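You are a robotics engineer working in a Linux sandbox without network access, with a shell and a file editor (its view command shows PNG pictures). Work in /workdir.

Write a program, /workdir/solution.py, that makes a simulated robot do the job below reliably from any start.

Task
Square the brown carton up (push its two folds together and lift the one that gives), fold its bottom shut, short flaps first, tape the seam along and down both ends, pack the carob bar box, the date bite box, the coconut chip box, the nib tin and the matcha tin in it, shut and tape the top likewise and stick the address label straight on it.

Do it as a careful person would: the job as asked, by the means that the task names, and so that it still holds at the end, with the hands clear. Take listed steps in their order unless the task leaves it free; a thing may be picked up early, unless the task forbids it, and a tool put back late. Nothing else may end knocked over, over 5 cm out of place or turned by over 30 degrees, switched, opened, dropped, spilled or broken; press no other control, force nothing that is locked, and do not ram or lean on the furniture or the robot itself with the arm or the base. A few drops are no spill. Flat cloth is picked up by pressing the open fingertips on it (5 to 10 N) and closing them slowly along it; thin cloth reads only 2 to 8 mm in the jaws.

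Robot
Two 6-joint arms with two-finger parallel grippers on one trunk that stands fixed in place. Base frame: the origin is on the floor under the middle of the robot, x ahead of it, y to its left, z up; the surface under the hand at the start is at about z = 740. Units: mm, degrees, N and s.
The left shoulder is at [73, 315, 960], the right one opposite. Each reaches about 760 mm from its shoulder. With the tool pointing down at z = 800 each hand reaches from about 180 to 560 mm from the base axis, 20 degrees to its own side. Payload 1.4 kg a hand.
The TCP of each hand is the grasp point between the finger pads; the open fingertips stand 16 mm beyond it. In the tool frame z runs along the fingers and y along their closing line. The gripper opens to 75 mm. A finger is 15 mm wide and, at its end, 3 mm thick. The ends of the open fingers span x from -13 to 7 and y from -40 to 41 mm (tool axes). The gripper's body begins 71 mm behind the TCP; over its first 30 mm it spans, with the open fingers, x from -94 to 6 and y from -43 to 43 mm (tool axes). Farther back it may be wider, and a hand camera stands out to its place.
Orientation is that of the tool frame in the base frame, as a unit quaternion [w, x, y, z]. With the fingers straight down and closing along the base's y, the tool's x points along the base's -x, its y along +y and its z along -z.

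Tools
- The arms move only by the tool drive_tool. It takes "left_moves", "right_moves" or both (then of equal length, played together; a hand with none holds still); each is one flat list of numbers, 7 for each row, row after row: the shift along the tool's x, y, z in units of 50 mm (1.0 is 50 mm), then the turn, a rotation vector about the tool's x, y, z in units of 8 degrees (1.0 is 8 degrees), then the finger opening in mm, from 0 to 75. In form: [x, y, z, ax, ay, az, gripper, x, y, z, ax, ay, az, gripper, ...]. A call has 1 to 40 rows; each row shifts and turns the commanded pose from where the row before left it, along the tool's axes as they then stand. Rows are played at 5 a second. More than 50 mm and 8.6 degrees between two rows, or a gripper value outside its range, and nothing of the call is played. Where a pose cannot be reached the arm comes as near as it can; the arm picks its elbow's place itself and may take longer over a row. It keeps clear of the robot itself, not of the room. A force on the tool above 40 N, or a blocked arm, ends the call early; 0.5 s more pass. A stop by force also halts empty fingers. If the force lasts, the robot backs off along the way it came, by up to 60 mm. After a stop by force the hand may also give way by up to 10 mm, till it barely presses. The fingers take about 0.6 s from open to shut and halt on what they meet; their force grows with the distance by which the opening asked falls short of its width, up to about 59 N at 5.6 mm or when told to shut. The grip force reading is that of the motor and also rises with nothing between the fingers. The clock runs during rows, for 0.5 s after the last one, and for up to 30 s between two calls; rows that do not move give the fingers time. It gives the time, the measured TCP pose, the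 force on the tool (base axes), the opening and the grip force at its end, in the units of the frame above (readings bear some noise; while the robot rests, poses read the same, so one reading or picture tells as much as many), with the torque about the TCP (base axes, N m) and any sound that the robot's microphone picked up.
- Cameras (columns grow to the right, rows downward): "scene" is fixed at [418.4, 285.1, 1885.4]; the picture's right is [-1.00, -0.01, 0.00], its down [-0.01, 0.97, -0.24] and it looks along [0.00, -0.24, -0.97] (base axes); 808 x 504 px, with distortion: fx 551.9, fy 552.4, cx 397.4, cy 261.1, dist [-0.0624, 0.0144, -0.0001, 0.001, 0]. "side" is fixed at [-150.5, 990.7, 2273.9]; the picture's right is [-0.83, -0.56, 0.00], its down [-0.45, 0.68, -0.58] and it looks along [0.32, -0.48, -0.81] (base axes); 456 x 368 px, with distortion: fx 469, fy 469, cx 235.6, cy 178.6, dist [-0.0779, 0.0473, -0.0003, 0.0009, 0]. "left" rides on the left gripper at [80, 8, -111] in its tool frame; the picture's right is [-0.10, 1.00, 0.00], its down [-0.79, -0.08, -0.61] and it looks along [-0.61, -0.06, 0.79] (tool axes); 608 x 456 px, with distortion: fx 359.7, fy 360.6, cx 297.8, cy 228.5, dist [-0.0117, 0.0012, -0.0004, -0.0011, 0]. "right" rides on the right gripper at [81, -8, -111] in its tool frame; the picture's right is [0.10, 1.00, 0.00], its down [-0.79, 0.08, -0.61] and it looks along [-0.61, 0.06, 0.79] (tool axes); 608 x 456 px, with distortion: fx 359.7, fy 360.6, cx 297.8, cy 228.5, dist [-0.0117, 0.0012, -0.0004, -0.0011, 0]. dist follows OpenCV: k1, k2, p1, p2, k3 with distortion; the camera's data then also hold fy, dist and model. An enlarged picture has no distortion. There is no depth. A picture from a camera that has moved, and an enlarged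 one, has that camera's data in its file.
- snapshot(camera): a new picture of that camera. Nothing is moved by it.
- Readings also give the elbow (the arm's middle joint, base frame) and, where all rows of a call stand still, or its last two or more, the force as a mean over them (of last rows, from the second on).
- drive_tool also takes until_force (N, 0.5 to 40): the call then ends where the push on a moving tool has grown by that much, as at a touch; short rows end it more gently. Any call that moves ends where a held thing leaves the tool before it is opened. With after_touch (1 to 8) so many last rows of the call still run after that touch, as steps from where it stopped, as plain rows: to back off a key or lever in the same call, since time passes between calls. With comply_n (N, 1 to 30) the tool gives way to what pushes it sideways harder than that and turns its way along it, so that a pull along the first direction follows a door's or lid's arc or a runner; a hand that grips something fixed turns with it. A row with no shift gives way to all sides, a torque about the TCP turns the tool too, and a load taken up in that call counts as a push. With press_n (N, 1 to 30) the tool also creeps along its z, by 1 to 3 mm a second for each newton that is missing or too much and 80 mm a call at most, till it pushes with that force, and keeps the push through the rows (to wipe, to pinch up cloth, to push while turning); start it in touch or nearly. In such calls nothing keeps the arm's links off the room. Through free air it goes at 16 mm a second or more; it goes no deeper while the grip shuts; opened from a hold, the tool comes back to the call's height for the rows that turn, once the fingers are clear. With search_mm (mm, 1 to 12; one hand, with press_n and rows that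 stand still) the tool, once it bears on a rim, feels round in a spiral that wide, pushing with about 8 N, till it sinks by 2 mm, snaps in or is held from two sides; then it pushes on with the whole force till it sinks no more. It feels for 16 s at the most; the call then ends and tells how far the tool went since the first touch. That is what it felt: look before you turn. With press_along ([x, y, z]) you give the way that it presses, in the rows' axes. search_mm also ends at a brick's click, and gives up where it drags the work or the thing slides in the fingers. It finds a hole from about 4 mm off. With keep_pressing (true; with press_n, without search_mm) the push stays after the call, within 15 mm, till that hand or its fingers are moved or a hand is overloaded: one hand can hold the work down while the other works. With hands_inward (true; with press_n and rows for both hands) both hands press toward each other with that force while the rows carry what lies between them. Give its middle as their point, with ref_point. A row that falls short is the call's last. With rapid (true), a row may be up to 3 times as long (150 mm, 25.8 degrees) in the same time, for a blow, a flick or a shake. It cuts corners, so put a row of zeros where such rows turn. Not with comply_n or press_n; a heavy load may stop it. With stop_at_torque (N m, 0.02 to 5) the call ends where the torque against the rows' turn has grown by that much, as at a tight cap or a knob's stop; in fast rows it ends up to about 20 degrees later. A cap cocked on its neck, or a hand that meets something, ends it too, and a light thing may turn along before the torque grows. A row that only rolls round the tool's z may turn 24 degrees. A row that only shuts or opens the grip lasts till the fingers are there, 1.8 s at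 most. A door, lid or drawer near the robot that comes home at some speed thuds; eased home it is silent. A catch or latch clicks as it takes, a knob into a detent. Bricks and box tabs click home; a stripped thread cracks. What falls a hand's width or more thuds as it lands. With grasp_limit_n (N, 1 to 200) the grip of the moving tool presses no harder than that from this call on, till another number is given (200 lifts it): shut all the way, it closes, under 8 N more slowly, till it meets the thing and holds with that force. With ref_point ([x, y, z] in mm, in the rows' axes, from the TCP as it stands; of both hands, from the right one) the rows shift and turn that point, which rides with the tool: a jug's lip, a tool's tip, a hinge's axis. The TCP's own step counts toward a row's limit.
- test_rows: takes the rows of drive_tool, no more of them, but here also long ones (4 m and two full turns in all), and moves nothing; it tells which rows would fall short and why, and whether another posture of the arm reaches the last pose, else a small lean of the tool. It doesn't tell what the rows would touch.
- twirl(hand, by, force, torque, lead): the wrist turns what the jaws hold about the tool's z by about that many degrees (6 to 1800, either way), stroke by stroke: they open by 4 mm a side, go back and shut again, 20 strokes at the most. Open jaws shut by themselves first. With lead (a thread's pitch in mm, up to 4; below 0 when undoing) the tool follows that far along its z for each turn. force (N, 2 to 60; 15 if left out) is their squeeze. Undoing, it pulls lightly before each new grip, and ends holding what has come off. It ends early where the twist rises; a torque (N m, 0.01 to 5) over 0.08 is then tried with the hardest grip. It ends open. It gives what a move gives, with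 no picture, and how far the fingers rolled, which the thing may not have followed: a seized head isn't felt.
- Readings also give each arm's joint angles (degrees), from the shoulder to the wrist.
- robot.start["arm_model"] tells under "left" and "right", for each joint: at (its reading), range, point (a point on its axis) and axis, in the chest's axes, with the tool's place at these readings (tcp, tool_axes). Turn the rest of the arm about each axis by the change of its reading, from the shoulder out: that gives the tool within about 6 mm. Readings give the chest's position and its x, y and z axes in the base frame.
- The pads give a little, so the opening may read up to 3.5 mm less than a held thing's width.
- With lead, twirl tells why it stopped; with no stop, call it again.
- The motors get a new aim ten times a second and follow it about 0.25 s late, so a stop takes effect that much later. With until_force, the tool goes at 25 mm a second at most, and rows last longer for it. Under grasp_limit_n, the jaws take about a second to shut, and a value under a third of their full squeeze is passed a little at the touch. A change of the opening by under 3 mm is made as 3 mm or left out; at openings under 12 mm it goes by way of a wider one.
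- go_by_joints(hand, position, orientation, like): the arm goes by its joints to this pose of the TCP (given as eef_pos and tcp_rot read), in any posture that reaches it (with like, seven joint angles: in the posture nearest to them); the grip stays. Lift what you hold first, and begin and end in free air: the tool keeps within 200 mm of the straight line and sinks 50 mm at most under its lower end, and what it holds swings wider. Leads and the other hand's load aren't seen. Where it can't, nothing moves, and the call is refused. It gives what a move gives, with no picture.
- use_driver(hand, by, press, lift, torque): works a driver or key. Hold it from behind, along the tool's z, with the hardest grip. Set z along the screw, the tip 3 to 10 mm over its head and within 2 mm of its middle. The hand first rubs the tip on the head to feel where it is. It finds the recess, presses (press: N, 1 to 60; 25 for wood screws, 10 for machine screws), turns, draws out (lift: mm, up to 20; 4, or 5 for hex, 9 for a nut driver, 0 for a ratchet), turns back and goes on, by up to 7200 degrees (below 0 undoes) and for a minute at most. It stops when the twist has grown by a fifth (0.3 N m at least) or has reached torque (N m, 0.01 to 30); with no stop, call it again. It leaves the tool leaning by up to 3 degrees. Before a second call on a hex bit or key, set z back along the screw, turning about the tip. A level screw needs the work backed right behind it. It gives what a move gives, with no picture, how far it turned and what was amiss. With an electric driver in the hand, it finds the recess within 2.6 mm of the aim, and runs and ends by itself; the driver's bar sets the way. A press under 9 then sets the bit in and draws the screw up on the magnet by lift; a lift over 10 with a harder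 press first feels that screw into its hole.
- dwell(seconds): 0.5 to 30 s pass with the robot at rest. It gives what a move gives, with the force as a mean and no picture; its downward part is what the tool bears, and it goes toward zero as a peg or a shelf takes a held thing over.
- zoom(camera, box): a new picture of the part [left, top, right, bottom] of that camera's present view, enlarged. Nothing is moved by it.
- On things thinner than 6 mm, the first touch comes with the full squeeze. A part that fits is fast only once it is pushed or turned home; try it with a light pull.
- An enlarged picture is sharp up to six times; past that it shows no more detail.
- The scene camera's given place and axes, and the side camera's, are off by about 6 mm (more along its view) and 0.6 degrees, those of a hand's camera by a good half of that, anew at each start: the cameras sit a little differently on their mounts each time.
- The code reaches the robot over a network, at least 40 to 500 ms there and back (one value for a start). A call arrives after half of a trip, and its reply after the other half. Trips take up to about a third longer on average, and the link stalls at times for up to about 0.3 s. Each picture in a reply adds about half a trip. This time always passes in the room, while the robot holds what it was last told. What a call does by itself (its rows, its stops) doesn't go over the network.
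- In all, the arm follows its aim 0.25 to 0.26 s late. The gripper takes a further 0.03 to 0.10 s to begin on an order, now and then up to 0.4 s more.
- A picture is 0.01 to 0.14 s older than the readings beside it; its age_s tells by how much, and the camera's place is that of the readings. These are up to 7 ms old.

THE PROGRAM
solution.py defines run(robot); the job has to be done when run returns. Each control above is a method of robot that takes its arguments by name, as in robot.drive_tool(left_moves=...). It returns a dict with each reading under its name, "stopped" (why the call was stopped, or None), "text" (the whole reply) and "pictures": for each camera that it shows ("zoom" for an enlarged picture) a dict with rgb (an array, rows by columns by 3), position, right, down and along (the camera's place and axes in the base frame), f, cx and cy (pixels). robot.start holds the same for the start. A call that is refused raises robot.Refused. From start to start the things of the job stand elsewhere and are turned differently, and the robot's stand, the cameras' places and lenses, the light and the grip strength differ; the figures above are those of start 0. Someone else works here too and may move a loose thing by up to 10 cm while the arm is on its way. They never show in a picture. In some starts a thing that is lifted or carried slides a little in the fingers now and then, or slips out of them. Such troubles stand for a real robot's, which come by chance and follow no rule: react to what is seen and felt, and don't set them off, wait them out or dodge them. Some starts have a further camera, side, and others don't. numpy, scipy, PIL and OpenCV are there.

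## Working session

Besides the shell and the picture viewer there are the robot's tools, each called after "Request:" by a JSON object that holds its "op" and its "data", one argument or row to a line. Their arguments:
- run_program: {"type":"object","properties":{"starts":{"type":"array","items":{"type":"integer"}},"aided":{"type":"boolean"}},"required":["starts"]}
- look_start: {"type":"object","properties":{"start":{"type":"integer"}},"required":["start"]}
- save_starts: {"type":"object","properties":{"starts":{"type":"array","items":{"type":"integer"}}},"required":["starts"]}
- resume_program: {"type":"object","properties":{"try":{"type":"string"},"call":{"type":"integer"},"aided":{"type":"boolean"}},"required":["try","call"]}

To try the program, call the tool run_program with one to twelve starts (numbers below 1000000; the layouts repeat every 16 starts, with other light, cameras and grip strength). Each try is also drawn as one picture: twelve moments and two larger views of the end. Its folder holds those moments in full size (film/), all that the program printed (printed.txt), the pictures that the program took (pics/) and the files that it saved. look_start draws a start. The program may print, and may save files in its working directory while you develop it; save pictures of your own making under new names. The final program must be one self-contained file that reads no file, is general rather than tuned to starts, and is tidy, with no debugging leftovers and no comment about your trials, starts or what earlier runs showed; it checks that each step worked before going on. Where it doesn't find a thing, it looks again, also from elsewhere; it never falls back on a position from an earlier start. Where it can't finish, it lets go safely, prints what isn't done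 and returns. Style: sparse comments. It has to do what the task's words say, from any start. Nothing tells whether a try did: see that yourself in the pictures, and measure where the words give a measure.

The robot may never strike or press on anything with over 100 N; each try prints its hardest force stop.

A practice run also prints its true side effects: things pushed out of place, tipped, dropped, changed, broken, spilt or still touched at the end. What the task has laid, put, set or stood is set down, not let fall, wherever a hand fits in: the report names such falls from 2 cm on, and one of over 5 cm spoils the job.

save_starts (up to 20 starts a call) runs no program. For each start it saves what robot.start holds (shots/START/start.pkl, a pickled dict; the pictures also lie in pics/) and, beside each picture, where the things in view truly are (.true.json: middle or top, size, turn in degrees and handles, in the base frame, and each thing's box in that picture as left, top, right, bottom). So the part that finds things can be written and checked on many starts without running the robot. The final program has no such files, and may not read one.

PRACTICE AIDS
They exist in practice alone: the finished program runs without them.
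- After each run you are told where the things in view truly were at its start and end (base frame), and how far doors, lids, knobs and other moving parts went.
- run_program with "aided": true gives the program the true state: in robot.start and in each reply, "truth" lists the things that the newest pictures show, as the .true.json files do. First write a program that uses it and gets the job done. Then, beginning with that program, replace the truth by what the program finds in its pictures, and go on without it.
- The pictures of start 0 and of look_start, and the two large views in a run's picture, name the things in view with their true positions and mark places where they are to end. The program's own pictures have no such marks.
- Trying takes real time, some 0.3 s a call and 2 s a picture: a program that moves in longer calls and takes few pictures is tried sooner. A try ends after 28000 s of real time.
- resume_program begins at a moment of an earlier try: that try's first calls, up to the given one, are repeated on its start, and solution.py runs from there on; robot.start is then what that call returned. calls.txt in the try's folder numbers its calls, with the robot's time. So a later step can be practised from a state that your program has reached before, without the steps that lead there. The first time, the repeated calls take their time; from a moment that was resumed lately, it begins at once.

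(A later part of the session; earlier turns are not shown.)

View /workdir/pics/m.png

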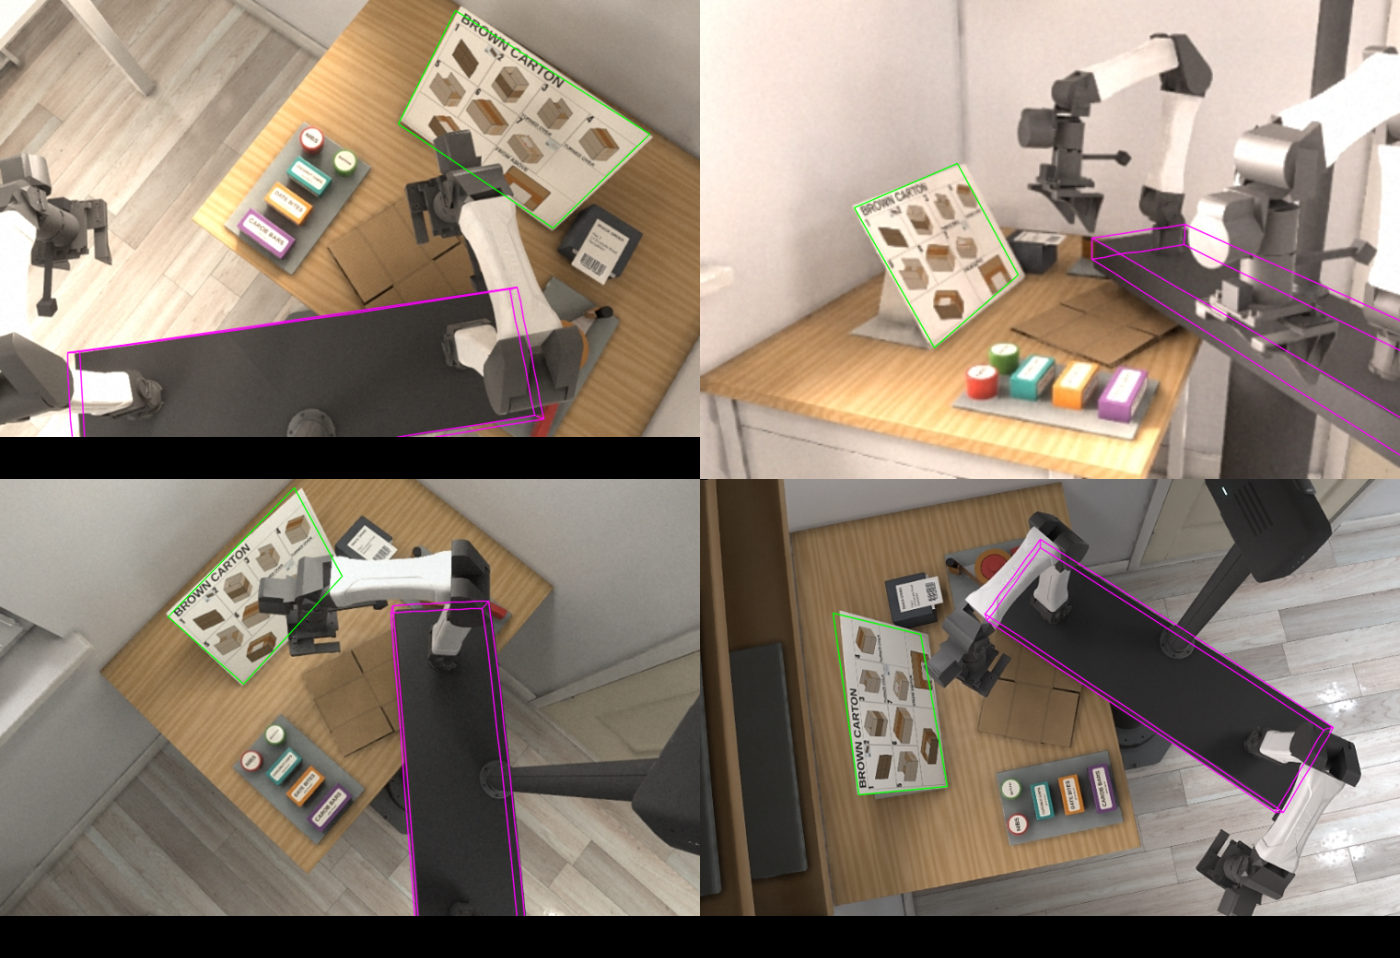

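```bash
cd /workdir && ls && wc -l src/*.py && cat src/d_steps.py
```

```text
batch.sh
build.py
dev
ends.py
lg.sh
mont.py
p.sh
pics
rooms
runs
shots
solution.py
src
src_old1
src_old2
src_old3
src_old4
src_old5
start0
top.py
  175 src/a_geometry.py
  186 src/b_arms.py
  232 src/c1_view.py
  493 src/c2_eyes.py
  910 src/d_steps.py
 1996 total


FOLD_AT = Place(388, -8, 13)  # both hands reach the short flaps here
TAPE_AT = Place(445, -20, 60)  # here the gun passes the holding arm
ROLLER, ROLL = V(141.5, -50.5, 0), V(37, 8.5, 0)  # in the gun's frame
GUN_Z = 37
TURN_GRIP, TAPE_GRIP = V(-52, -17.5, 0), V(-38, -17.5, 0)
TAPE_HAND = ry(-10) @ DOWN @ rz(180)
CLAMP_HAND = {"left": rz(210) @ ry(-60) @ DOWN @ rz(-45), "right": rz(15) @ ry(-55) @ DOWN @ rz(100)}
# Where each good goes in the carton (across, along, underside), and the hand's pitch as it takes and leaves it
STOW = {"carob bar box": (33, -30, 8, 14, 14), "date bite box": (-33, -30, 8, 14, 14),
        "coconut chip box": (-31, -28, 44, 14, 14), "nib tin": (31, -57, 40, 20, 24), "matcha tin": (31, 1, 40, 16, 5)}
LABEL_HAND, LABEL_X = ry(-63) @ DOWN @ rz(-90), -29
PAD = 7  # from a fingertip's middle to what it touches
FLAP_END = 90, 60  # place and pitch of a pinch that keeps the hand clear of the other flaps
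FOLDED = 33  # a flap that has been folded springs back no farther
HOLD = 21  # N with which the left hand keeps the carton down


def along_seam(pitch, lean=0):
    """Fingers closing across the seam, pointing away from its near end and, by lean, to the near side."""
    return rz(-90) @ rx(-lean) @ ry(-pitch) @ DOWN


def on_flap(half, angle, r, off):
    """Outward and upward place of a point that stands off a flap's outer face."""
    a = rad(angle)
    return half - r * np.sin(a) + off * np.cos(a), r * np.cos(a) + off * np.sin(a)


def drawn_in(hand, p, R, opening=None):
    """The waypoint, moved toward the shoulder till it is within reach."""
    way = (shoulder(hand) - p) * V(1, 1, 0)
    return next(((p + k * way, R, opening) for k in np.linspace(0, 0.4, 21) if ik(hand, p + k * way, R)[1] > 3), (p, R, opening))


class Job:
    def __init__(self, robot):
        self.arms = Arms(robot)
        self.eyes = Eyes(self.arms)
        self.top, self.flaps = TALL, np.zeros(4)
        self.gun = self.board_home = self.tray_home = None
        self.gun_held, self.packer, self.goods = False, "left", {}

    def calibrate(self, *hands):
        for _ in range(3):
            learnt = all(self.eyes.calibrate(h, self.box) for h in hands)
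            self.box, before = self.eyes.flat(self.box), self.box
            if learnt and self.box.near(before, 3, 1):
                return
        raise Trouble("the hands' cameras did not see the carton well")

    def see_goods(self, near):
        for i, name in enumerate(GOODS):
            rough = self.eyes.good(name, near, self.packer, 220 if i else 300)
            near = self.goods[name] = self.eyes.good(name, rough, self.packer, 20)

    def look_round(self):
        self.eyes.clear_the_view()
        self.arms.park()
        self.box = self.eyes.first_flat()
        self.see_goods(Place(400, 200, 90))

    def survey(self):
        eyes = self.eyes
        self.look_round()
        if self.goods["date bite box"].near(TAPE_AT, 130, 360):
            self.clear_the_middle()
        self.calibrate(*SIDE)
        self.room = Room(eyes.look("scene"), self.box)
        walls = rim((-80, 80), (-114, 114))
        self.fold_at = self.room.nearest(FOLD_AT, walls)
        self.tape_at = self.room.nearest(TAPE_AT, np.vstack([walls, rim((-25, 25), (-195, 0))]))
        self.gun = self.gun_home = eyes.gun(eyes.gun(Place(400, -400, 0), 330))
        self.label = eyes.label(eyes.label(Place(*self.gun.origin[:2] + V(180, 0), 0), 330))
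        self.note("places", self.fold_at, self.tape_at, self.arms.rest["left"][0], self.arms.rest["right"][0])

    def haul(self, hand, start, end, spot, attitude, opening, force):
        """Slides a thing from start to end under the fingertips, which press on it at spot."""
        arms = self.arms

        def tips(k, up):
            return start.towards(end, k).tip(*spot + up * UP, attitude, opening)

        arms.go(hand, drawn_in(hand, *tips(0, 120)), by_joints=True, hold=0)
        arms.go(hand, tips(0, 50), speed=15)
        arms.settle(hand, times=2)
        arms.go(hand, tips(0, 0), speed=6)
        arms.go(hand, push=-force * UP)
        way = unit(tips(1, 0)[0] - tips(0, 0)[0])
        for k in np.linspace(0, 1, int(np.linalg.norm(end.origin - start.origin) / 45) + 2)[1:]:
            arms.go(hand, tips(k, 0), speed=7, push=force * (0.6 * way - UP), hold=1)
            self.note("haul", start.local(arms.tip(hand)), (arms.aim[hand][0] - arms.pose(hand)[0]) @ start.axes, arms.now[hand + "_wrist_force"])
            arms.trim(hand, [UP], 0.5)
        arms.untrim(hand)
        arms.go(hand, (arms.pose(hand)[0] + 4 * UP, None, None), push=FREE[hand])
        arms.shift(hand, 55 * UP, speed=10, hold=0)
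        arms.go(hand, drawn_in(hand, *tips(1, 120)), hold=0)
        arms.park(hand)

    def find_tray(self):
        carob, coconut = (self.goods[name].origin for name in ("carob bar box", "coconut chip box"))
        self.tray = self.tray_home = self.eyes.board(TRAY, Place(*carob[:2], heading(coconut - carob)).moved(x=110))

    def withdraw(self):
        """Lets go of the carton and takes the hands out of the way."""
        arms = self.arms
        arms.untrim()
        for h in SIDE:
            p, R = arms.pose(h)
            if np.linalg.norm(p - arms.rest[h][0]) > 60:
                with suppress(Trouble):
                    arms.go(h, (p, R, max(arms.grip[h], 30)), push=FREE[h], speed=99, spin=20, hold=3)
                    back = p - 55 * R[:, 2] + 15 * UP
                    arms.go(h, (back, R, None), (V(*back[:2], max(back[2], TABLE + self.top + 95)), R, None), speed=15, hold=0)
        arms.park()

    def attempt(self, action, *arguments):
        """Tells whether the action ran to its end; if it did not, the hands are taken away."""
        try:
            action(*arguments)
            return True
        except Trouble as trouble:
            self.note("FAILED", action.__name__, str(trouble)[:90])
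            self.withdraw()
            return False

    def see_box(self, guess=None, flaps=None):
        """The flaps are taken to stand as expected, or else as they last did."""
        likely = [self.flaps] if flaps is None else [V(*flaps), self.flaps]
        self.box, self.shear, self.flaps = self.eyes.box(guess or self.box, self.top, likely)

    def slide(self, start, end):
        """Slides the flat carton's middle from start to end under the fingertips of both hands."""
        arms = self.arms

        def tips(k, up):
            frame, pair = start.towards(end, k), {}
            for h, s in SIDE.items():
                p = frame.origin + rz((k - 0.5) * (end.yaw - start.yaw)) @ V(0, s * 95, 9 + up)
                far = p - shoulder(h)
                R = rz(heading(far)) @ ry(-np.interp(np.hypot(*far[:2]), [400, 540], [12, 26])) @ DOWN
                pair[h] = (p - 16 * R[:, 2], R, 0)
            return pair

        arms.move(**both(tips(0, 110)), by_joints=True, hold=0)
        arms.move(**both(tips(0, 25)), hold=0)
        arms.move(**both(tips(0, 3)), speed=6, hold=0)
        arms.move(push={h: -4 * UP for h in SIDE})
        way = {h: tips(1, 0)[h][0] - tips(0, 0)[h][0] for h in SIDE}
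        push = {h: 3 * w / max(np.linalg.norm(w), 10) - 3.5 * UP for h, w in way.items()}
        arms.move(**both(*[tips(k, 3) for k in np.linspace(0, 1, 7)[1:]]), speed=7, push=push, hold=3)
        for _ in range(2):
            self.note("slide lag", *[arms.aim[h][0] - arms.pose(h)[0] for h in SIDE])
            for h in SIDE:
                arms.trim(h, [UP], 0.8)
            arms.move(push=push)
        self.note("slide lag", *[arms.aim[h][0] - arms.pose(h)[0] for h in SIDE])
        arms.untrim()
        arms.move(push=FREE)
        arms.move(**both(tips(1, 25), tips(1, 110)), speed=20, hold=0)
        arms.park()

    def shove_board(self, by):
        """Pushes the gun's board sideways with two spread fingertips."""
        arms, s = self.arms, np.sign(by)

        def tips(y, z):
            return self.board.tip(0, y - s * (85 + PAD), z, rz(-90 * s) @ DOWN, 70)

        arms.go("right", tips(-18 * s, 110), by_joints=True, hold=0)
        arms.go("right", tips(-18 * s, 20), speed=15)
        arms.settle("right")
        arms.go("right", tips(-18 * s, -2), speed=4)
        arms.go("right", tips(by, -2), speed=4, push=6 * s * self.board.axes[:, 1], ramp=6)
        for _ in range(2):
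            arms.trim("right", [UP])
            arms.go("right")
        arms.untrim("right")
        arms.go("right", tips(by - 20 * s, 8), tips(by - 20 * s, 110), speed=10, hold=0, push=FREE["right"])
        arms.park("right")

    def move_board(self, goal):
        for _ in range(5):
            self.board = self.eyes.board(GUN_BOARD, self.board)
            by = self.board.local(goal.origin)[1]
            if abs(by) < 9:
                self.gun = self.eyes.gun(self.board.moved(yaw=10))
                return
            self.attempt(self.shove_board, by)
            self.board = self.board.moved(y=0.7 * by)
        raise Trouble("the tape gun's board would not move")

    def make_room(self):
        if self.board_home:
            raise Trouble("there is no room to square the carton")
        self.board = self.board_home = self.eyes.board(GUN_BOARD, self.gun.moved(yaw=-10))
        self.move_board(self.board.moved(y=-70))
        self.box = self.eyes.flat(self.box)
        self.room = Room(self.eyes.look("scene"), self.box)

    def board_back(self):
        if self.board_home:
            self.move_board(self.board_home)

    def lay_out(self):
        """Slides the flat carton to where it can be squared. If it is cramped, the gun's board makes way."""
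        for _ in range(12):
            middle = self.box.moved(y=-75)
            if self.room.slack(middle.numbers()) >= 0:
                return
            end = self.room.next_slide(middle)
            if end is None:
                self.make_room()
                continue
            self.note("slide", end.moved(y=75))
            self.attempt(self.slide, middle, end)
            self.box = self.eyes.flat(middle.towards(end, 0.7).moved(y=75), 60)
        raise Trouble("the flat carton would not slide into place")

    def raise_fold(self, lean, rise, force):
        """Pushes the folds together and swings the one that rises over, a little past square."""
        arms, flat = self.arms, self.box
        C = flat.axes

        def folds(gap, z):
            return {"left": flat.tip(0, 115 + gap, z[0], rx(-22) @ rz(25) @ ry(-10) @ DOWN, 0),
                    "right": flat.tip(0, -265 - gap, z[1], rx(-lean) @ rz(-25 * (lean < 0)) @ ry(-10) @ DOWN, 0)}

        def squeeze(left, down, right):
            return {"left": C @ V(0, -left, -down), "right": C @ V(0, right, 0)}

        def backstop(t):
            k = np.clip((t - 24) / 48, 0, 1)
            return flat.tip(0, 115, floor[0], rx(-22 - 13 * k) @ rz(25 - 25 * k) @ ry(-10) @ DOWN)

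        def lifter(t):
            slant = np.interp(t, [39, 72, 102], [8, 20, 12])
            over = rx(-max(slant, t - 90)) @ UP * np.clip((t - 15) * 0.7, 0, 20)
            return flat.tip(*V(0, -113, floor[1]) + rx(-t) @ V(0, -150, 0) - over, rx(-slant) @ ry(-10 - t / 9) @ DOWN)

        def swing(start, end, force, hold=0):
            ts = np.linspace(start, end, abs(end - start) // 3 + 1)[1:]
            diagonal = unit(V(0, 220 + 150 * np.cos(rad(end)), -150 * np.sin(rad(end))))
            arms.move(left=[backstop(t) for t in ts], right=[lifter(t) for t in ts], hold=hold,
                      push={"left": C @ V(0, -0.7 * force, -5), "right": force * C @ diagonal})

        arms.move(**both(folds(12, (150, 150))), by_joints=True, hold=0)
        arms.move(**both(folds(12, (22, 22))))
        arms.move(**both(folds(12, (-3, -3))), speed=4)
        floor = V(*[arms.tip(h)[2] - TABLE for h in SIDE])
        z = floor + V(0, rise)
        arms.move(**both(folds(12, z)), speed=3)
        arms.move(**both(folds(0, z)), speed=4, push=squeeze(4, 3, 3))
        arms.move(hold=3, push=squeeze(12, 6, 13))
        self.note("folds", floor, *[flat.local(arms.tip(h)) for h in SIDE])
        if np.linalg.norm(arms.tip("left") - arms.tip("right")) < 352:
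            raise Trouble("a finger slipped over the fold")
        arms.move(**both(folds(0, z + V(0, 8))), speed=2, hold=3, ramp=6, push=squeeze(0.86 * force, 0.37 * force, force))
        self.note("squeezed", *[flat.local(arms.tip(h)) for h in SIDE], *[arms.now[h + "_wrist_force"] for h in SIDE])
        arms.go("right", folds(-3, z + V(0, 32))["right"], speed=3, hold=0)
        swing(15, 24, 10)
        swing(24, 51, 4)
        swing(51, 72, 3, 2)
        self.note("lag", (arms.aim["right"][0] - arms.pose("right")[0]) @ C)
        lag = (arms.aim["right"][0] - arms.pose("right")[0]) @ C[:, 1]
        if lag > 32:
            swing(72, 15, 3)
        if not 0 < lag < 32:
            raise Trouble("the fold did not rise")
        swing(72, 114, 4)
        arms.shift("right", C @ V(0, 44, -32), speed=6)
        arms.dwell(12)
        self.note("over", *[flat.local(arms.tip(h)) for h in SIDE])
        p, stop = arms.aim["right"][0], backstop(114)[0]
        arms.go("right", (p + C @ V(0, -110, 50), None, None), (p + C @ V(0, -210, 60), None, None),
                speed=12, hold=0, push=FREE["right"])
        arms.move(push=FREE)
        arms.move(left=[(stop + C @ V(0, 20, 30), None, None), (stop + C @ V(0, 70, 170), None, None)],
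                  right=[(p + C @ V(0, -220, 115), None, None)], hold=0)
        arms.park()

    def square(self):
        for way in ((-12, 5, 28), (-12, 4, 33), (10, 0, 30), (-12, 6, 35), (-12, 3, 30), (10, 1, 35), (-12, 7, 33), (-12, 5, 38)):
            self.lay_out()
            if self.attempt(self.raise_fold, *way):
                with suppress(Trouble):
                    self.box, angle = self.eyes.tube(self.box)
                    if abs(angle - 90) < 18:
                        break
            self.box = self.eyes.flat(self.box, 60)
        else:
            raise Trouble("the carton would not open")
        self.board_back()

    def shut_on(self, hand, what, least, most, limit=200):
        self.arms.fingers(hand, 0, hold=3 if limit == 200 else 5, grasp_limit_n=limit)
        self.note(what, self.arms.width(hand))
        if not least < self.arms.width(hand) < most:
            raise Trouble(f"the {hand} hand missed the {what}")

    def swing_up(self, goal):
        """Lifts the lying carton by its upper bottom flap and stands it bottom up."""
        arms, tube = self.arms, self.box

        def hand(pitch):
            return ry(-pitch) @ DOWN @ rz(-90)

        def holding(x, z):
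            return goal.tip(*V(x, 0, z) - 35 * hand(20)[:, 2], hand(20))
< truncated lines 338-628 >
...h_gun(*point) for point in points]
        lever, push = box.at(0, points[-1][0], self.top + points[-1][1]) - path[-1][0], box.axes @ V(0, *force)
        brace = -HOLD * UP - np.clip(force[0], -5, 6) * box.axes[:, 1]
        arms.move(right=path, push={"right": np.r_[push + 4 * UP, np.cross(lever / 1000, push)], "left": brace}, **options)
        if gain:
            arms.trim("right", [box.axes[:, contact]] if contact else [], gain, lever)
        self.note("roll", points[-1], force, "->", self.roller_at(), arms.width("right"), " ".join(arms.sounds))
        return self.roller_at()

    def run_tape(self):
        arms, roll = self.arms, self.roll
        del arms.sounds[:]
        arms.go("right", self.with_gun(-150, 30, 10), by_joints=True, hold=0, push=4 * UP)
        roll((-150, -10, 10), speed=15, gain=0.8)
        roll((-145, -45, 10), speed=10, gain=0.8)
        roll((-136, -67, 10), speed=6)
        loose = arms.offset["right"]
        y, z = roll((-122, -67, 10), force=(3, 0), contact=1, speed=4, hold=3)
        roll((y, -67, 10), force=(8, 0), contact=1)
        for height in (-50, -33, -17):
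            y, z = roll((y - 3, height, 10), force=(7.5, 0), contact=1, speed=4)
        wall, arms.offset["right"] = y - 4, loose
        for height in range(-9, 46, 6):
            y, z = roll((wall + np.clip(height + 5, 0, 10), height, 10), force=(1.5, 0), gain=0, speed=3)
            if y > wall + 10 and z > -5:
                break
        else:
            raise Trouble("the roller did not get over the near edge")
        y, top = roll((max(y, wall + 22), z + 2, 10), force=(1, 0), gain=0, speed=3, hold=0)
        y, top = roll((y + 8, 7, 10), force=(2, -7), contact=2, speed=3)
        for along, tilt in ((wall + 62, 6), (wall + 96, 0)):
            y, top = roll((along, top, tilt), force=(1, -7), contact=2, speed=6, spin=3)
        self.hold_aside()
        for along, tilt in ((-5, -10), (20, -22), (45, -35), (75, -50), (wall + 226, -57)):
            y, top = roll((along, top, tilt), force=(0, -7), contact=2, speed=6, spin=3)
        for along in wall + np.arange(233, 280, 6):
            y, z = roll((along, top - 2, -57), force=(0, -4), gain=0, speed=3)
            if z < top - 9:
                break
        else:
            raise Trouble("the roller did not get over the far edge")
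        y, z = roll((y - 2, top - 28, -57), force=(-3, -1), contact=1, speed=3)
        for depth in (34, 54, 74):
            y, z = roll((y + 3, top - depth, -57), force=(-7.5, 0), contact=1, speed=4)
        del arms.sounds[:]
        for tilt in (-50, -43, -36, -29, -22):
            roll((y + 4, top - 74, tilt), force=(-5, 0), gain=0, spin=3, hold=1)
            if "snap" in arms.sounds:
                break
        else:
            raise Trouble("the tape did not tear off")
        roll((y + 30, top - 66, tilt), (y + 30, top - 40, -25), gain=0, speed=12, hold=0)

    def holds_gun(self):
        return self.arms.grip["right"] == 0 and 17 < self.arms.width("right") < 27

    def leave_seam(self):
        """Takes the left hand off the carton and the gun, from wherever it is, back to its place."""
        arms, box = self.arms, self.box
        arms.untrim()
        if np.linalg.norm(arms.tip("left") - box.at(0, 0, self.top)) < 150:
            arms.shift("left", box.axes @ V(15, 0, 25), speed=6, hold=0, push=FREE["left"])
            arms.shift("left", box.axes @ V(40, 20, 30), hold=0)
        if not self.holds_gun():
            raise Trouble("the tape gun slipped out")
        y, z = self.roller_at()
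        if z < 50 and abs(y) < 180:
            away = np.sign(y) * max(abs(y), 150) if z < 10 else y
            arms.shift("right", box.axes @ V(0, away - y, max(0, min(10, z))), speed=8, hold=0, push=4 * UP)
            arms.shift("right", (70 - z) * UP, speed=12, hold=0)
        if y > -100:
            arms.go("right", self.with_gun(0, 85, -10), hold=0)
        arms.go("right", self.at_gun(self.gun, TAPE_GRIP, TAPE_HAND, 150), by_joints=True, hold=0, push=4 * UP)
        arms.park("left")
        self.lay_gun(self.gun, TAPE_GRIP, TAPE_HAND)

    def tape_seam(self):
        try:
            self.hold_shut()
            self.run_tape()
            return True
        except Trouble as trouble:
            self.note("FAILED", "run_tape", str(trouble)[:90])
            return False
        finally:
            self.attempt(self.leave_seam)

    def tape(self):
        for _ in range(3):
            self.place(self.tape_at, 25, 8)
            self.take_gun()
            taped = self.tape_seam() and self.eyes.taped(self.box, self.top)
            if taped:
                self.box = taped
                return
            self.see_box()
        raise Trouble("the tape did not hold")

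    def clamped(self, place, y, z, gap=-2):
        return {h: place.tip(s * (78.5 + gap), y, z, CLAMP_HAND[h], 0) for h, s in SIDE.items()}

    def clamp(self, y, z, force):
        """Holds the carton between the fingertips of both hands, on its long walls."""
        arms, box = self.arms, self.box
        arms.move(**both(self.clamped(box, y, z + 130, 50)), by_joints=True, hold=0)
        arms.move(**both(self.clamped(box, y, z + 15, 30)), speed=20, hold=0)
        arms.move(**both(self.clamped(box, y, z, 14)), speed=8)
        arms.settle(*SIDE, times=2)
        arms.move(**both(self.clamped(box, y, z)), speed=4, hold=0)
        arms.move(push={h: -s * force * box.axes[:, 0] for h, s in SIDE.items()}, ramp=4, hold=4)

    def unclamp(self, place, y, z):
        arms = self.arms
        arms.move(**both(self.clamped(place, y, z, 3)), push=FREE, ramp=4, hold=3)
        arms.untrim()
        arms.move(**both(self.clamped(place, y, z + 5, 28), self.clamped(place, y, z + 130, 50)), speed=15, hold=0)
        arms.park()

    def swing_round(self):
        """Lifts the carton off centre, so that it swings round, and sets it down on its taped end."""
        arms, box = self.arms, self.box
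        self.clamp(45, 88, 13)
        for y, z in ((55, 120), (80, 160), (110, 185), (130, 204), (125, 186), (90, 180), (45, 162), (10, 133), (-12, 98)):
            arms.move(**both(self.clamped(box, y, z)), speed=8, hold=1)
            for h in SIDE:
                arms.trim(h, [box.axes[:, 0]], 0.4)
        self.unclamp(box, -12, 98)

    def turn_over(self):
        for _ in range(3):
            done, self.top = self.attempt(self.swing_round), SHORT
            with suppress(Trouble):
                if done:
                    return self.see_box(self.box.moved(y=28), [0] * 4)
            self.box, self.top = self.eyes.taped(self.box, TALL), TALL
            if not self.box:
                break
        raise Trouble("the carton would not turn over")

    def above(self, name, z, opening=None):
        """The hand's waypoint over a good. It leans away from the robot's stand and, high up, stays within reach."""
        hand, good = self.packer, self.goods[name]
        lean = np.clip((280 - good.origin[0]) / 4.5, 0, 15) * np.cos(rad(good.yaw))
        p, R, _ = good.tip(lean * max(z - 45, 0) / 60, 0, z, along_seam(STOW[name][3], lean) if z < 200 else along_seam(14))
        return drawn_in(hand, p, R, opening) if z > 100 else (p, R, opening)

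    def pick(self, name):
        arms, hand, width = self.arms, self.packer, GOODS[name][0][0]
        arms.go(hand, self.above(name, 130, min(75, width + 20)), by_joints=True, hold=0)
        for _ in range(4):
            arms.go(hand, self.above(name, 70), speed=15)
            arms.settle(hand)
            before = self.goods[name]
            good = self.eyes.below(hand, lambda view, guess, r: see_good(view, name, guess, r, hand), before, 0.3)
            self.goods[name] = good
            if good.near(before, 7, 6):
                break
        arms.go(hand, self.above(name, 21), speed=9)
        arms.settle(hand)
        self.shut_on(hand, name, width - 5, width + 6, 11)
        arms.untrim(hand)
        arms.go(hand, self.above(name, 70), speed=8, hold=0)
        arms.go(hand, self.above(name, 215), speed=20, hold=0)

    def stow(self, name):
        arms, hand, box = self.arms, self.packer, self.box
        x, y, z, _, pitch = STOW[name]
        lean = -13 * np.sign(x)

        def inside(k, up, opening=None):
            return box.tip(k * x, y + (1 - k) * (-26 - y) * 0.5, up, along_seam(pitch, k * lean), opening)

        arms.go(hand, box.tip(0, -26, 215, along_seam(14)), by_joints=True, speed=20, spin=4)
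        arms.settle(hand)
        arms.go(hand, inside(0.4, 135), inside(0.8, 105), speed=10, spin=4, hold=0)
        arms.go(hand, inside(1, z + 48), speed=8, spin=4)
        arms.settle(hand)
        arms.go(hand, inside(1, z + 12), speed=6)
        self.note("stow", box.local(arms.tip(hand)), arms.width(hand))
        if arms.width(hand) < 30 or box.local(arms.tip(hand))[2] > z + 36:
            raise Trouble(f"the {name} did not go in")
        arms.fingers(hand, arms.width(hand) + 11)
        arms.untrim(hand)
        arms.go(hand, inside(1, z + 55), inside(0.7, 115), inside(0.3, 150), box.tip(0, -26, 205, along_seam(14)),
                speed=12, hold=0)

    def put_back(self, name):
        arms, hand = self.arms, self.packer
        arms.untrim(hand)
        arms.go(hand, drawn_in(hand, V(*arms.pose(hand)[0][:2], TABLE + 230), arms.aim[hand][1]), speed=12, hold=0)
        arms.go(hand, self.above(name, 215), self.above(name, 70), speed=20, hold=0)
        arms.go(hand, self.above(name, 21), speed=6)
        arms.fingers(hand, 75)

    def carry(self, name):
        hand = self.packer
        try:
            self.pick(name)
            self.stow(name)
            self.arms.park(hand)
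        except Trouble:
            if self.arms.grip[hand] == 0 and abs(self.arms.width(hand) - GOODS[name][0][0]) < 5:
                self.put_back(name)
            raise

    def pack(self):
        for name in GOODS:
            for _ in range(5):
                self.place(self.fold_at, 22, 7)
                self.goods[name] = self.eyes.good(name, self.goods[name], self.packer)
                if np.all(np.abs(self.box.local(self.goods[name].origin)[:2]) < (75, 110)) or self.attempt(self.carry, name):
                    break
                self.see_box()
            else:
                raise Trouble(f"the {name} could not be packed")
        self.see_box()

    def peel_label(self):
        """Pinches the end that overhangs the feeder and peels the label off."""
        arms, label, A = self.arms, self.label, LABEL_HAND
        while ik("right", *label.tip(-42, 0, 77, A)[:2])[0][5] < -105:
            A = A @ rz(2)
        arms.go("right", label.tip(-130, 0, 170, A, 36), by_joints=True, hold=0)
        arms.go("right", label.tip(-85, 0, 92, A), speed=15)
        arms.settle("right", times=2)
        if not self.eyes.below("right", see_label, label, 0.2).near(label, 30, 20):
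            raise Trouble("the label is not where it was")
        arms.go("right", label.tip(-42, 0, 77, A), speed=8)
        arms.settle("right", times=2)
        arms.fingers("right", 0, hold=5, grasp_limit_n=200)
        arms.go("right", label.tip(-42, 0, 140, A), speed=5, hold=0)
        arms.go("right", label.tip(-80, 0, 215, A), speed=10)
        arms.untrim("right")
        arms.go("right", self.with_label(44, 50), by_joints=True, speed=20)
        if not self.eyes.label_gone(label):
            raise Trouble("the label stayed on the feeder")

    def take_label(self):
        for _ in range(4):
            self.label = self.eyes.label(self.label)
            if self.attempt(self.peel_label):
                return
        raise Trouble("the label would not come off the feeder")

    def with_label(self, angle, up):
        """Waypoint of the hand that holds the label by one end, at this angle above its other end on the carton."""
        return self.box.tip(LABEL_X, -57 + 98 * np.cos(rad(angle)), self.top + 98 * np.sin(rad(angle)) + up, rz(-90) @ LABEL_HAND)

    def lay_label(self):
        """Lets the hanging end touch first and draws the label down flat behind it."""
        arms, arc, place, A = self.arms, self.with_label, self.box.moved(x=LABEL_X), rz(-90) @ LABEL_HAND
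        arms.go("right", arc(44, 28), speed=8)
        arms.settle("right", times=2)
        for angle in (44, 32, 20, 10, 4):
            arms.go("right", arc(angle, 4), speed=5)
            arms.trim("right", gain=0.5)
        arms.go("right", arc(4, 8)[:2] + (10,), hold=4)
        arms.go("right", place.tip(0, 62, self.top + 16, A), speed=3, hold=0)
        arms.untrim()
        arms.go("right", place.tip(0, 100, self.top + 25, A), place.tip(0, 100, self.top + 70, A), speed=8, hold=0)
        arms.park("right")

    def press_label(self):
        arms, place, A = self.arms, self.box.moved(x=LABEL_X), along_seam(20)
        arms.go("left", place.tip(0, 0, self.top + 70, A, 54), by_joints=True, hold=0)
        arms.go("left", place.tip(0, 0, self.top + 25, A), speed=15)
        arms.settle("left")
        for opening in (54, 16):
            dabs = [place.tip(0, y, self.top + z, A, opening) for y in (0, -22, -44, 22, 44) for z in (20, -20, -20, 20)]
            arms.go("left", *dabs, speed=14)
        arms.go("left", place.tip(0, 44, self.top + 70, A), hold=0)
        arms.park("left")

    def stick_label(self):
        self.take_label()
        self.lay_label()
        self.press_label()
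        self.box = self.eyes.taped(self.box, self.top) or self.box
        label = self.eyes.label(self.box.moved(x=LABEL_X, yaw=90), 40, self.top)
        self.note("label", self.box.local(label.origin), wrap(label.yaw - self.box.yaw - 90, 180))
        if abs(wrap(label.yaw - self.box.yaw - 90, 180)) > 6:
            raise Trouble("the label is askew")

    def gun_back(self):
        for _ in range(4):
            self.see_gun()
            if self.gun.near(self.gun_home, 18, 10):
                return
            self.turn_gun(self.gun_home)
        raise Trouble("the tape gun would not go back")

    def give_up(self):
        for step in (self.withdraw, self.board_back, self.gun_back)[:3 if self.gun else 1]:
            with suppress(Trouble):
                step()


def run(robot):
    job = Job(robot)
    steps = [("look the table over", job.survey), ("square the carton", job.square), ("stand it bottom up", job.stand),
             ("fold the bottom", job.fold_flaps), ("tape the bottom", job.tape), ("turn it over", job.turn_over),
             ("pack it", job.pack), ("fold the top", job.fold_flaps), ("tape the top", job.tape),
             ("put the tape gun back", job.gun_back), ("stick the label on straight", job.stick_label)]
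    for i, (_, step) in enumerate(steps):
        try:
            step()
        except Trouble as trouble:
            print(f"Stopped, because {trouble}. Not done: {', '.join(name for name, _ in steps[i:])}.")
            return job.give_up()
    print("The carton is packed, taped and labelled.")
```

```bash
cd /workdir && sed -n 336,630p src/d_steps.py
```

```text
        raise Trouble("the carton would not stand up")

    def pinch(self, place, y, pitch, lean, r, opening=None):
        """The left hand's fingers astride the far long flap, r from its crease."""
        return place.tip(*V(76.7, y, self.top - 2) + ry(-lean) @ V(0, 0, r), along_seam(pitch, -lean), opening)

    def take_flap(self, y, pitch, lean, r):
        arms = self.arms
        arms.go("left", self.pinch(self.box, y + 25, pitch, lean, 112, 62), by_joints=True, hold=0)
        arms.go("left", self.pinch(self.box, y, pitch, lean, r, 62 if lean < 30 else 36), speed=12)
        arms.settle("left")
        self.shut_on("left", "flap", 1.2, 8)

    def tow(self, goal, *hold):
        self.arms.go("left", *[self.pinch(self.box.towards(goal, k), *hold) for k in (0.25, 0.5, 0.75, 1)], speed=8, spin=3)
        self.arms.settle("left")
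        self.box = goal

    def leave_flap(self, y, pitch, lean, r):
        self.arms.fingers("left", 40)
        self.arms.untrim("left")
        self.arms.go("left", self.pinch(self.box, y + 25, pitch, lean, 112), speed=12, hold=0)

    def drag(self, goal):
        hold = (40, 35, self.flaps[0], 45) if self.flaps[2] < 40 else (*FLAP_END, self.flaps[0], 45)
        self.take_flap(*hold)
        self.tow(goal, *hold)
        self.leave_flap(*hold)
        self.arms.park("left")

    def place(self, goal, mm=15, degrees=5):
        """Moves the open carton by its far long flap."""
        for i in range(4):
            if self.box.near(goal, mm + 4 * i, degrees + i):
                return
            self.attempt(self.drag, goal)
            self.see_box()
        if not self.box.near(goal, mm + 20, degrees + 6):
            raise Trouble("the carton would not move into place")

    def fold(self, fingers, half, hinge, end, start=0, brace=0):
        """Folds flaps inward under the given fingers, with a push that follows the angle and radius that they read.

        The other hand, if one folds alone, holds against it and presses down by brace. Gives the way back.
        """
        arms, box = self.arms, self.box
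        out = {h: SIDE[h] * (V(0, 1, 0) if half > 100 else V(1, 0, 0)) for h in fingers}

        def radius(a):
            return np.interp(a, [30, 90], [58, 50])

        def tips(a, away=0, up=0):
            x, z = on_flap(half, a, radius(a), PAD)
            return {h: box.tip(*spot + out[h] * (x + away) + UP * (hinge + z + up), attitude, grip)
                    for h, (spot, attitude, grip) in fingers.items()}

        arms.move(**both(tips(start, 22, 50), hands=fingers), by_joints=True, hold=0)
        arms.move(**both(tips(start, 22), hands=fingers), speed=10)
        arms.settle(*fingers)
        arms.move(**both(tips(start), hands=fingers), speed=10)
        force, angle, stalled = {h: V(2, 0) for h in fingers}, dict.fromkeys(fingers, start), 0
        while min(angle.values()) < end and stalled < 5:
            least = min(angle.values())
            goal = min(least + 14, end + 9)
            c, s = np.cos(rad(goal - 6)), np.sin(rad(goal - 6))
            push = {h: box.axes @ (f[0] * (-c * out[h] - s * UP) + f[1] * (c * UP - s * out[h])) for h, f in force.items()}
            push.update({h: -sum(push.values()) * V(0.7, 0.7, 0) - brace * UP for h in SIDE if h not in fingers})
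            arms.move(**both(tips(goal), hands=fingers), speed=8, hold=1, ramp=2, push=push)
            for h in fingers:
                p = box.local(arms.tip(h)) - fingers[h][0]
                x, z = half - p @ out[h], p[2] - hinge
                r = np.hypot(x, z)
                angle[h] = deg(np.arctan2(x, z) + np.arcsin(min(1, PAD / r)))
                force[h] = np.clip(force[h] + V((goal - angle[h] - 3) * 0.22, (radius(angle[h]) - r) * 0.2), [1, -5], [20, 6])
            self.note("fold", goal, angle, force)
            stalled = stalled + 1 if min(angle.values()) < least + 1.5 else 0
        return both(tips(end - 20, 0, 4), tips(45, 10, 20), tips(20, 10, 55), hands=fingers)

    def leave_folds(self, way_back):
        self.arms.untrim()
        self.arms.move(**way_back, speed=15, hold=0, push=FREE)
        self.arms.park()

    def fold_short(self):
        """Two spread fingertips on each flap also keep the walls square."""
        fingers = {h: (V(0, 0, 0), rz(90 - 90 * s) @ along_seam(27), 52) for h, s in SIDE.items()}
        self.leave_folds(self.fold(fingers, 111.7, self.top - 5.7, 97))

    def trap_short(self):
        """Presses the short flaps flat and, as they would spring back, bends the far long flap over their edges."""
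        arms, box = self.arms, self.box

        def bridge(z):
            return box.tip(-14, 59, self.top + z, ry(-12) @ rz(6) @ along_seam(-39), 0)

        arms.go("right", bridge(105), by_joints=True, hold=0)
        arms.go("right", bridge(62), speed=15)
        arms.settle("right")
        arms.go("right", bridge(2), speed=8, push=-5 * UP, ramp=9)
        arms.settle("right")
        self.take_flap(*FLAP_END, self.flaps[0], 42)
        arms.go("left", *[self.pinch(box, *FLAP_END, lean, 42) for lean in (15, 28)], spin=4)
        arms.untrim("right")
        arms.go("right", bridge(40), speed=12, hold=0, push=FREE["right"])
        arms.shift("right", box.axes @ V(-10, -50, 70), hold=0)
        arms.park("right")

    def crease_far(self):
        """Bends the far long flap so far that, let go, it keeps the short ones down."""
        def lean_to(*leans, hold=0):
            self.arms.go("left", *[self.pinch(self.box, *FLAP_END, lean, 42) for lean in leans], spin=4, hold=hold)

        self.trap_short()
        lean_to(40, 50)
        self.tow(self.tape_at, *FLAP_END, 50, 42)
        lean_to(60, 70, hold=20)
        lean_to(56, 42, 28, hold=2)
        self.leave_flap(*FLAP_END, 28, 42)
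        self.arms.park("left")

    def fold_long(self):
        """The far flap goes first, against a brace on the near wall; pressed flat, it frees the near one of the short ones."""
        arms, (far, near) = self.arms, self.flaps[:2]

        def wall(away, up=0):
            return self.box.tip(-78.5 - PAD - away, 0, self.top - 28 + up, ry(-50) @ DOWN, 70)

        arms.go("right", wall(45, 70), by_joints=True, hold=0)
        arms.go("right", wall(18), speed=15)
        arms.settle("right")
        arms.go("right", wall(0), speed=6)
        way_back = self.fold({"left": (V(0, 0, 0), along_seam(27, 25), 0)}, 76.7, self.top - 2, 81, far - 3)
        arms.move(push={"left": -16 * UP, "right": FREE["right"]})
        arms.untrim("right")
        arms.go("right", wall(25), wall(30, 70), speed=15, hold=0)
        way_back.update(self.fold({"right": (V(0, 0, 0), ry(-43) @ DOWN, 70)}, 76.7, self.top - 2, 81, near, 16))
        self.leave_folds(way_back)

    def fold_flaps(self):
        """Folds the short flaps, then the long ones, going by what the flaps are seen to do."""
        for _ in range(9):
            far, near, short = *self.flaps[:2], min(self.flaps[2:])
            if short < FOLDED < max(far, near):
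                break
            if min(far, near) > FOLDED:
                return
            if short < FOLDED:
                place, action, outcome = self.fold_at, self.fold_short, [0, 0, 55, 55]
            elif far < 18:
                place, action, outcome = self.fold_at, self.crease_far, [30, near, 82, 86]
            else:
                place, action, outcome = self.tape_at, self.fold_long, [47, 47, 86, 86]
            self.place(place, 22, 8)
            self.attempt(action)
            self.see_box(flaps=outcome)
        raise Trouble("the flaps would not stay folded")

    def at_gun(self, place, spot, attitude, up, grip=None):
        return place.at(*spot + UP * (GUN_Z + up)), place.axes @ attitude, grip

    def see_gun(self):
        """If someone has moved the gun, its home has moved with it."""
        left, self.gun = self.gun, self.eyes.gun(self.gun)
        if not self.gun_held and not self.gun.near(left, 22, 12):
            self.gun_home = self.gun.moved(*left.local(self.gun_home.origin)[:2], self.gun_home.yaw - left.yaw)
        self.gun_held = False

    def grasp_gun(self, spot, attitude, trust=0):
        """The hand's own view corrects the aim across the handle and, as far as it is trusted, along it."""
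        arms = self.arms
        arms.go("right", self.at_gun(self.gun, spot, attitude, 120, 60), by_joints=True, spin=8, hold=0)
        arms.go("right", self.at_gun(self.gun, spot, attitude, 45))
        arms.settle("right")
        seen = self.eyes.below("right", see_gun, self.gun, 0.25)
        if not seen.near(self.gun, 40, 12):
            raise Trouble("the tape gun is not where it was")
        self.gun = self.gun.moved(*self.gun.local(seen.origin)[:2] * V(trust, 0.8), 0.5 * (seen.yaw - self.gun.yaw))
        arms.go("right", self.at_gun(self.gun, spot, attitude, 0), speed=8)
        self.gun_held = True
        self.shut_on("right", "handle", 17, 27)
        arms.untrim("right")
        arms.go("right", self.at_gun(self.gun, spot, attitude, 24), speed=6, push=3.5 * UP)

    def lay_gun(self, place, spot, attitude):
        arms = self.arms
        arms.go("right", self.at_gun(place, spot, attitude, 24), speed=10, spin=5)
        arms.settle("right", times=2)
        arms.go("right", self.at_gun(place, spot, attitude, 0), speed=5, push=FREE["right"], ramp=9)
        arms.fingers("right", 60)
        arms.untrim("right")
        arms.go("right", self.at_gun(place, spot, attitude, 120), hold=0)
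        arms.park("right")
        self.gun = place
        self.see_gun()

    def turn_gun(self, goal):
        """The hand leans less where its camera would come near the table's edge."""
        for pitch in (18, 6, -6):
            hand = ry(-pitch) @ DOWN
            p, R, _ = self.at_gun(self.gun, TURN_GRIP, hand, 0)
            if self.room.off_edge(p + R @ V(90, 0, -120), 25):
                break
        if self.attempt(self.grasp_gun, TURN_GRIP, hand):
            self.attempt(self.lay_gun, goal, TURN_GRIP, hand)

    def handy(self, place, spare):
        """Tells whether the hand can take a gun that lies there the way that taping needs."""
        q = ik("right", *self.at_gun(place, TAPE_GRIP, TAPE_HAND, 0)[:2])[0]
        return 0 < q[5] < 113 - 6 * spare and self.room.off_edge(links("right", q)[3], 78 + 22 * spare)

    def handy_place(self):
        """The gun's home, turned about the roll and shifted no more than it takes."""
        home = self.gun_home
        for turn, shift in sorted(grid((176, 4), (30, 10)) + V(0, 30), key=lambda change: np.abs(change) @ (1, 0.2)):
            place = Place(*(home.at(*ROLL) - rz(home.yaw + turn) @ ROLL)[:2] + shift * V(-0.4, 1), home.yaw + turn)
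            if self.handy(place, 1):
                return place
        raise Trouble("the tape gun lies out of reach")

    def take_gun(self):
        for _ in range(7):
            self.see_gun()
            goal = self.handy_place()
            if not self.handy(self.gun, 0) or not self.gun.near(goal, 40, 15):
                self.turn_gun(goal)
            elif self.attempt(self.lift_gun):
                return
        raise Trouble("the tape gun could not be picked up")

    def lift_gun(self):
        self.grasp_gun(TAPE_GRIP, TAPE_HAND, 0.7)
        self.arms.go("right", self.at_gun(self.gun, TAPE_GRIP, TAPE_HAND, 140), hold=0)

    def hold_shut(self):
        """Presses both long flaps down, one finger on each, beyond the middle of the seam."""
        arms, A = self.arms, along_seam(25)
        arms.go("left", self.box.tip(0, 57, self.top + 95, A, 70), by_joints=True, hold=0)
        arms.go("left", self.box.tip(0, 57, self.top + 55, A), speed=15)
        arms.settle("left")
        for up, share, opening in ((35, 0, 70), (22, 0.25, 62), (10, 0.5, 56), (0, 0.8, 54), (0, 1, 54)):
            arms.go("left", self.box.tip(0, 57, self.top + up, A, opening), speed=8, hold=1, ramp=2, push=-HOLD * share * UP)
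            arms.trim("left", [UP], 0.5)
        self.note("shut", self.box.local(arms.tip("left")) - self.top * UP)

    def hold_aside(self):
        arms, A = self.arms, along_seam(20, 22)
        arms.untrim("left")
        arms.shift("left", self.box.axes @ V(0, 25, 25), speed=6, hold=0, push=FREE["left"])
        arms.go("left", self.box.tip(60, 60, self.top + 25, A, 0), self.box.tip(57, 15, self.top + 20, A), speed=10)
        arms.settle("left")
        arms.go("left", self.box.tip(57, 15, self.top - 2, A), speed=6, hold=0)
        arms.go("left", push=-HOLD * UP, ramp=4, hold=3)

    def with_gun(self, y, z, tilt):
        """Pose of the hand that has the gun's roller over the seam, z above the carton's top."""
        A = self.box.axes @ np.array([[0, 0, -1], [0, -1, 0], [-1, 0, 0]]) @ rz(-tilt)
        return self.box.at(0, y, self.top + z) + A @ (TAPE_GRIP - ROLLER), A @ TAPE_HAND, None

    def roller_at(self):
        p, R = self.arms.pose("right")
        return (self.box.local(p + R @ TAPE_HAND.T @ (ROLLER - TAPE_GRIP)) - self.top * UP)[1:]

    def roll(self, *points, force=(0, 0), contact=None, gain=0.5, **options):
        """Takes the roller through (y, z, tilt) with a force along y and z; gives the y and z that it reached."""
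        arms, box = self.arms, self.box
        path = [self.with_gun(*point) for point in points]
        lever, push = box.at(0, points[-1][0], self.top + points[-1][1]) - path[-1][0], box.axes @ V(0, *force)
        brace = -HOLD * UP - np.clip(force[0], -5, 6) * box.axes[:, 1]
        arms.move(right=path, push={"right": np.r_[push + 4 * UP, np.cross(lever / 1000, push)], "left": brace}, **options)
        if gain:
            arms.trim("right", [box.axes[:, contact]] if contact else [], gain, lever)
        self.note("roll", points[-1], force, "->", self.roller_at(), arms.width("right"), " ".join(arms.sounds))
        return self.roller_at()

    def run_tape(self):
        arms, roll = self.arms, self.roll
        del arms.sounds[:]
        arms.go("right", self.with_gun(-150, 30, 10), by_joints=True, hold=0, push=4 * UP)
        roll((-150, -10, 10), speed=15, gain=0.8)
        roll((-145, -45, 10), speed=10, gain=0.8)
        roll((-136, -67, 10), speed=6)
        loose = arms.offset["right"]
        y, z = roll((-122, -67, 10), force=(3, 0), contact=1, speed=4, hold=3)
        roll((y, -67, 10), force=(8, 0), contact=1)
        for height in (-50, -33, -17):
            y, z = roll((y - 3, height, 10), force=(7.5, 0), contact=1, speed=4)
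        wall, arms.offset["right"] = y - 4, loose
        for height in range(-9, 46, 6):
            y, z = roll((wall + np.clip(height + 5, 0, 10), height, 10), force=(1.5, 0), gain=0, speed=3)
            if y > wall + 10 and z > -5:
                break
        else:
            raise Trouble("the roller did not get over the near edge")
        y, top = roll((max(y, wall + 22), z + 2, 10), force=(1, 0), gain=0, speed=3, hold=0)
        y, top = roll((y + 8, 7, 10), force=(2, -7), contact=2, speed=3)
```

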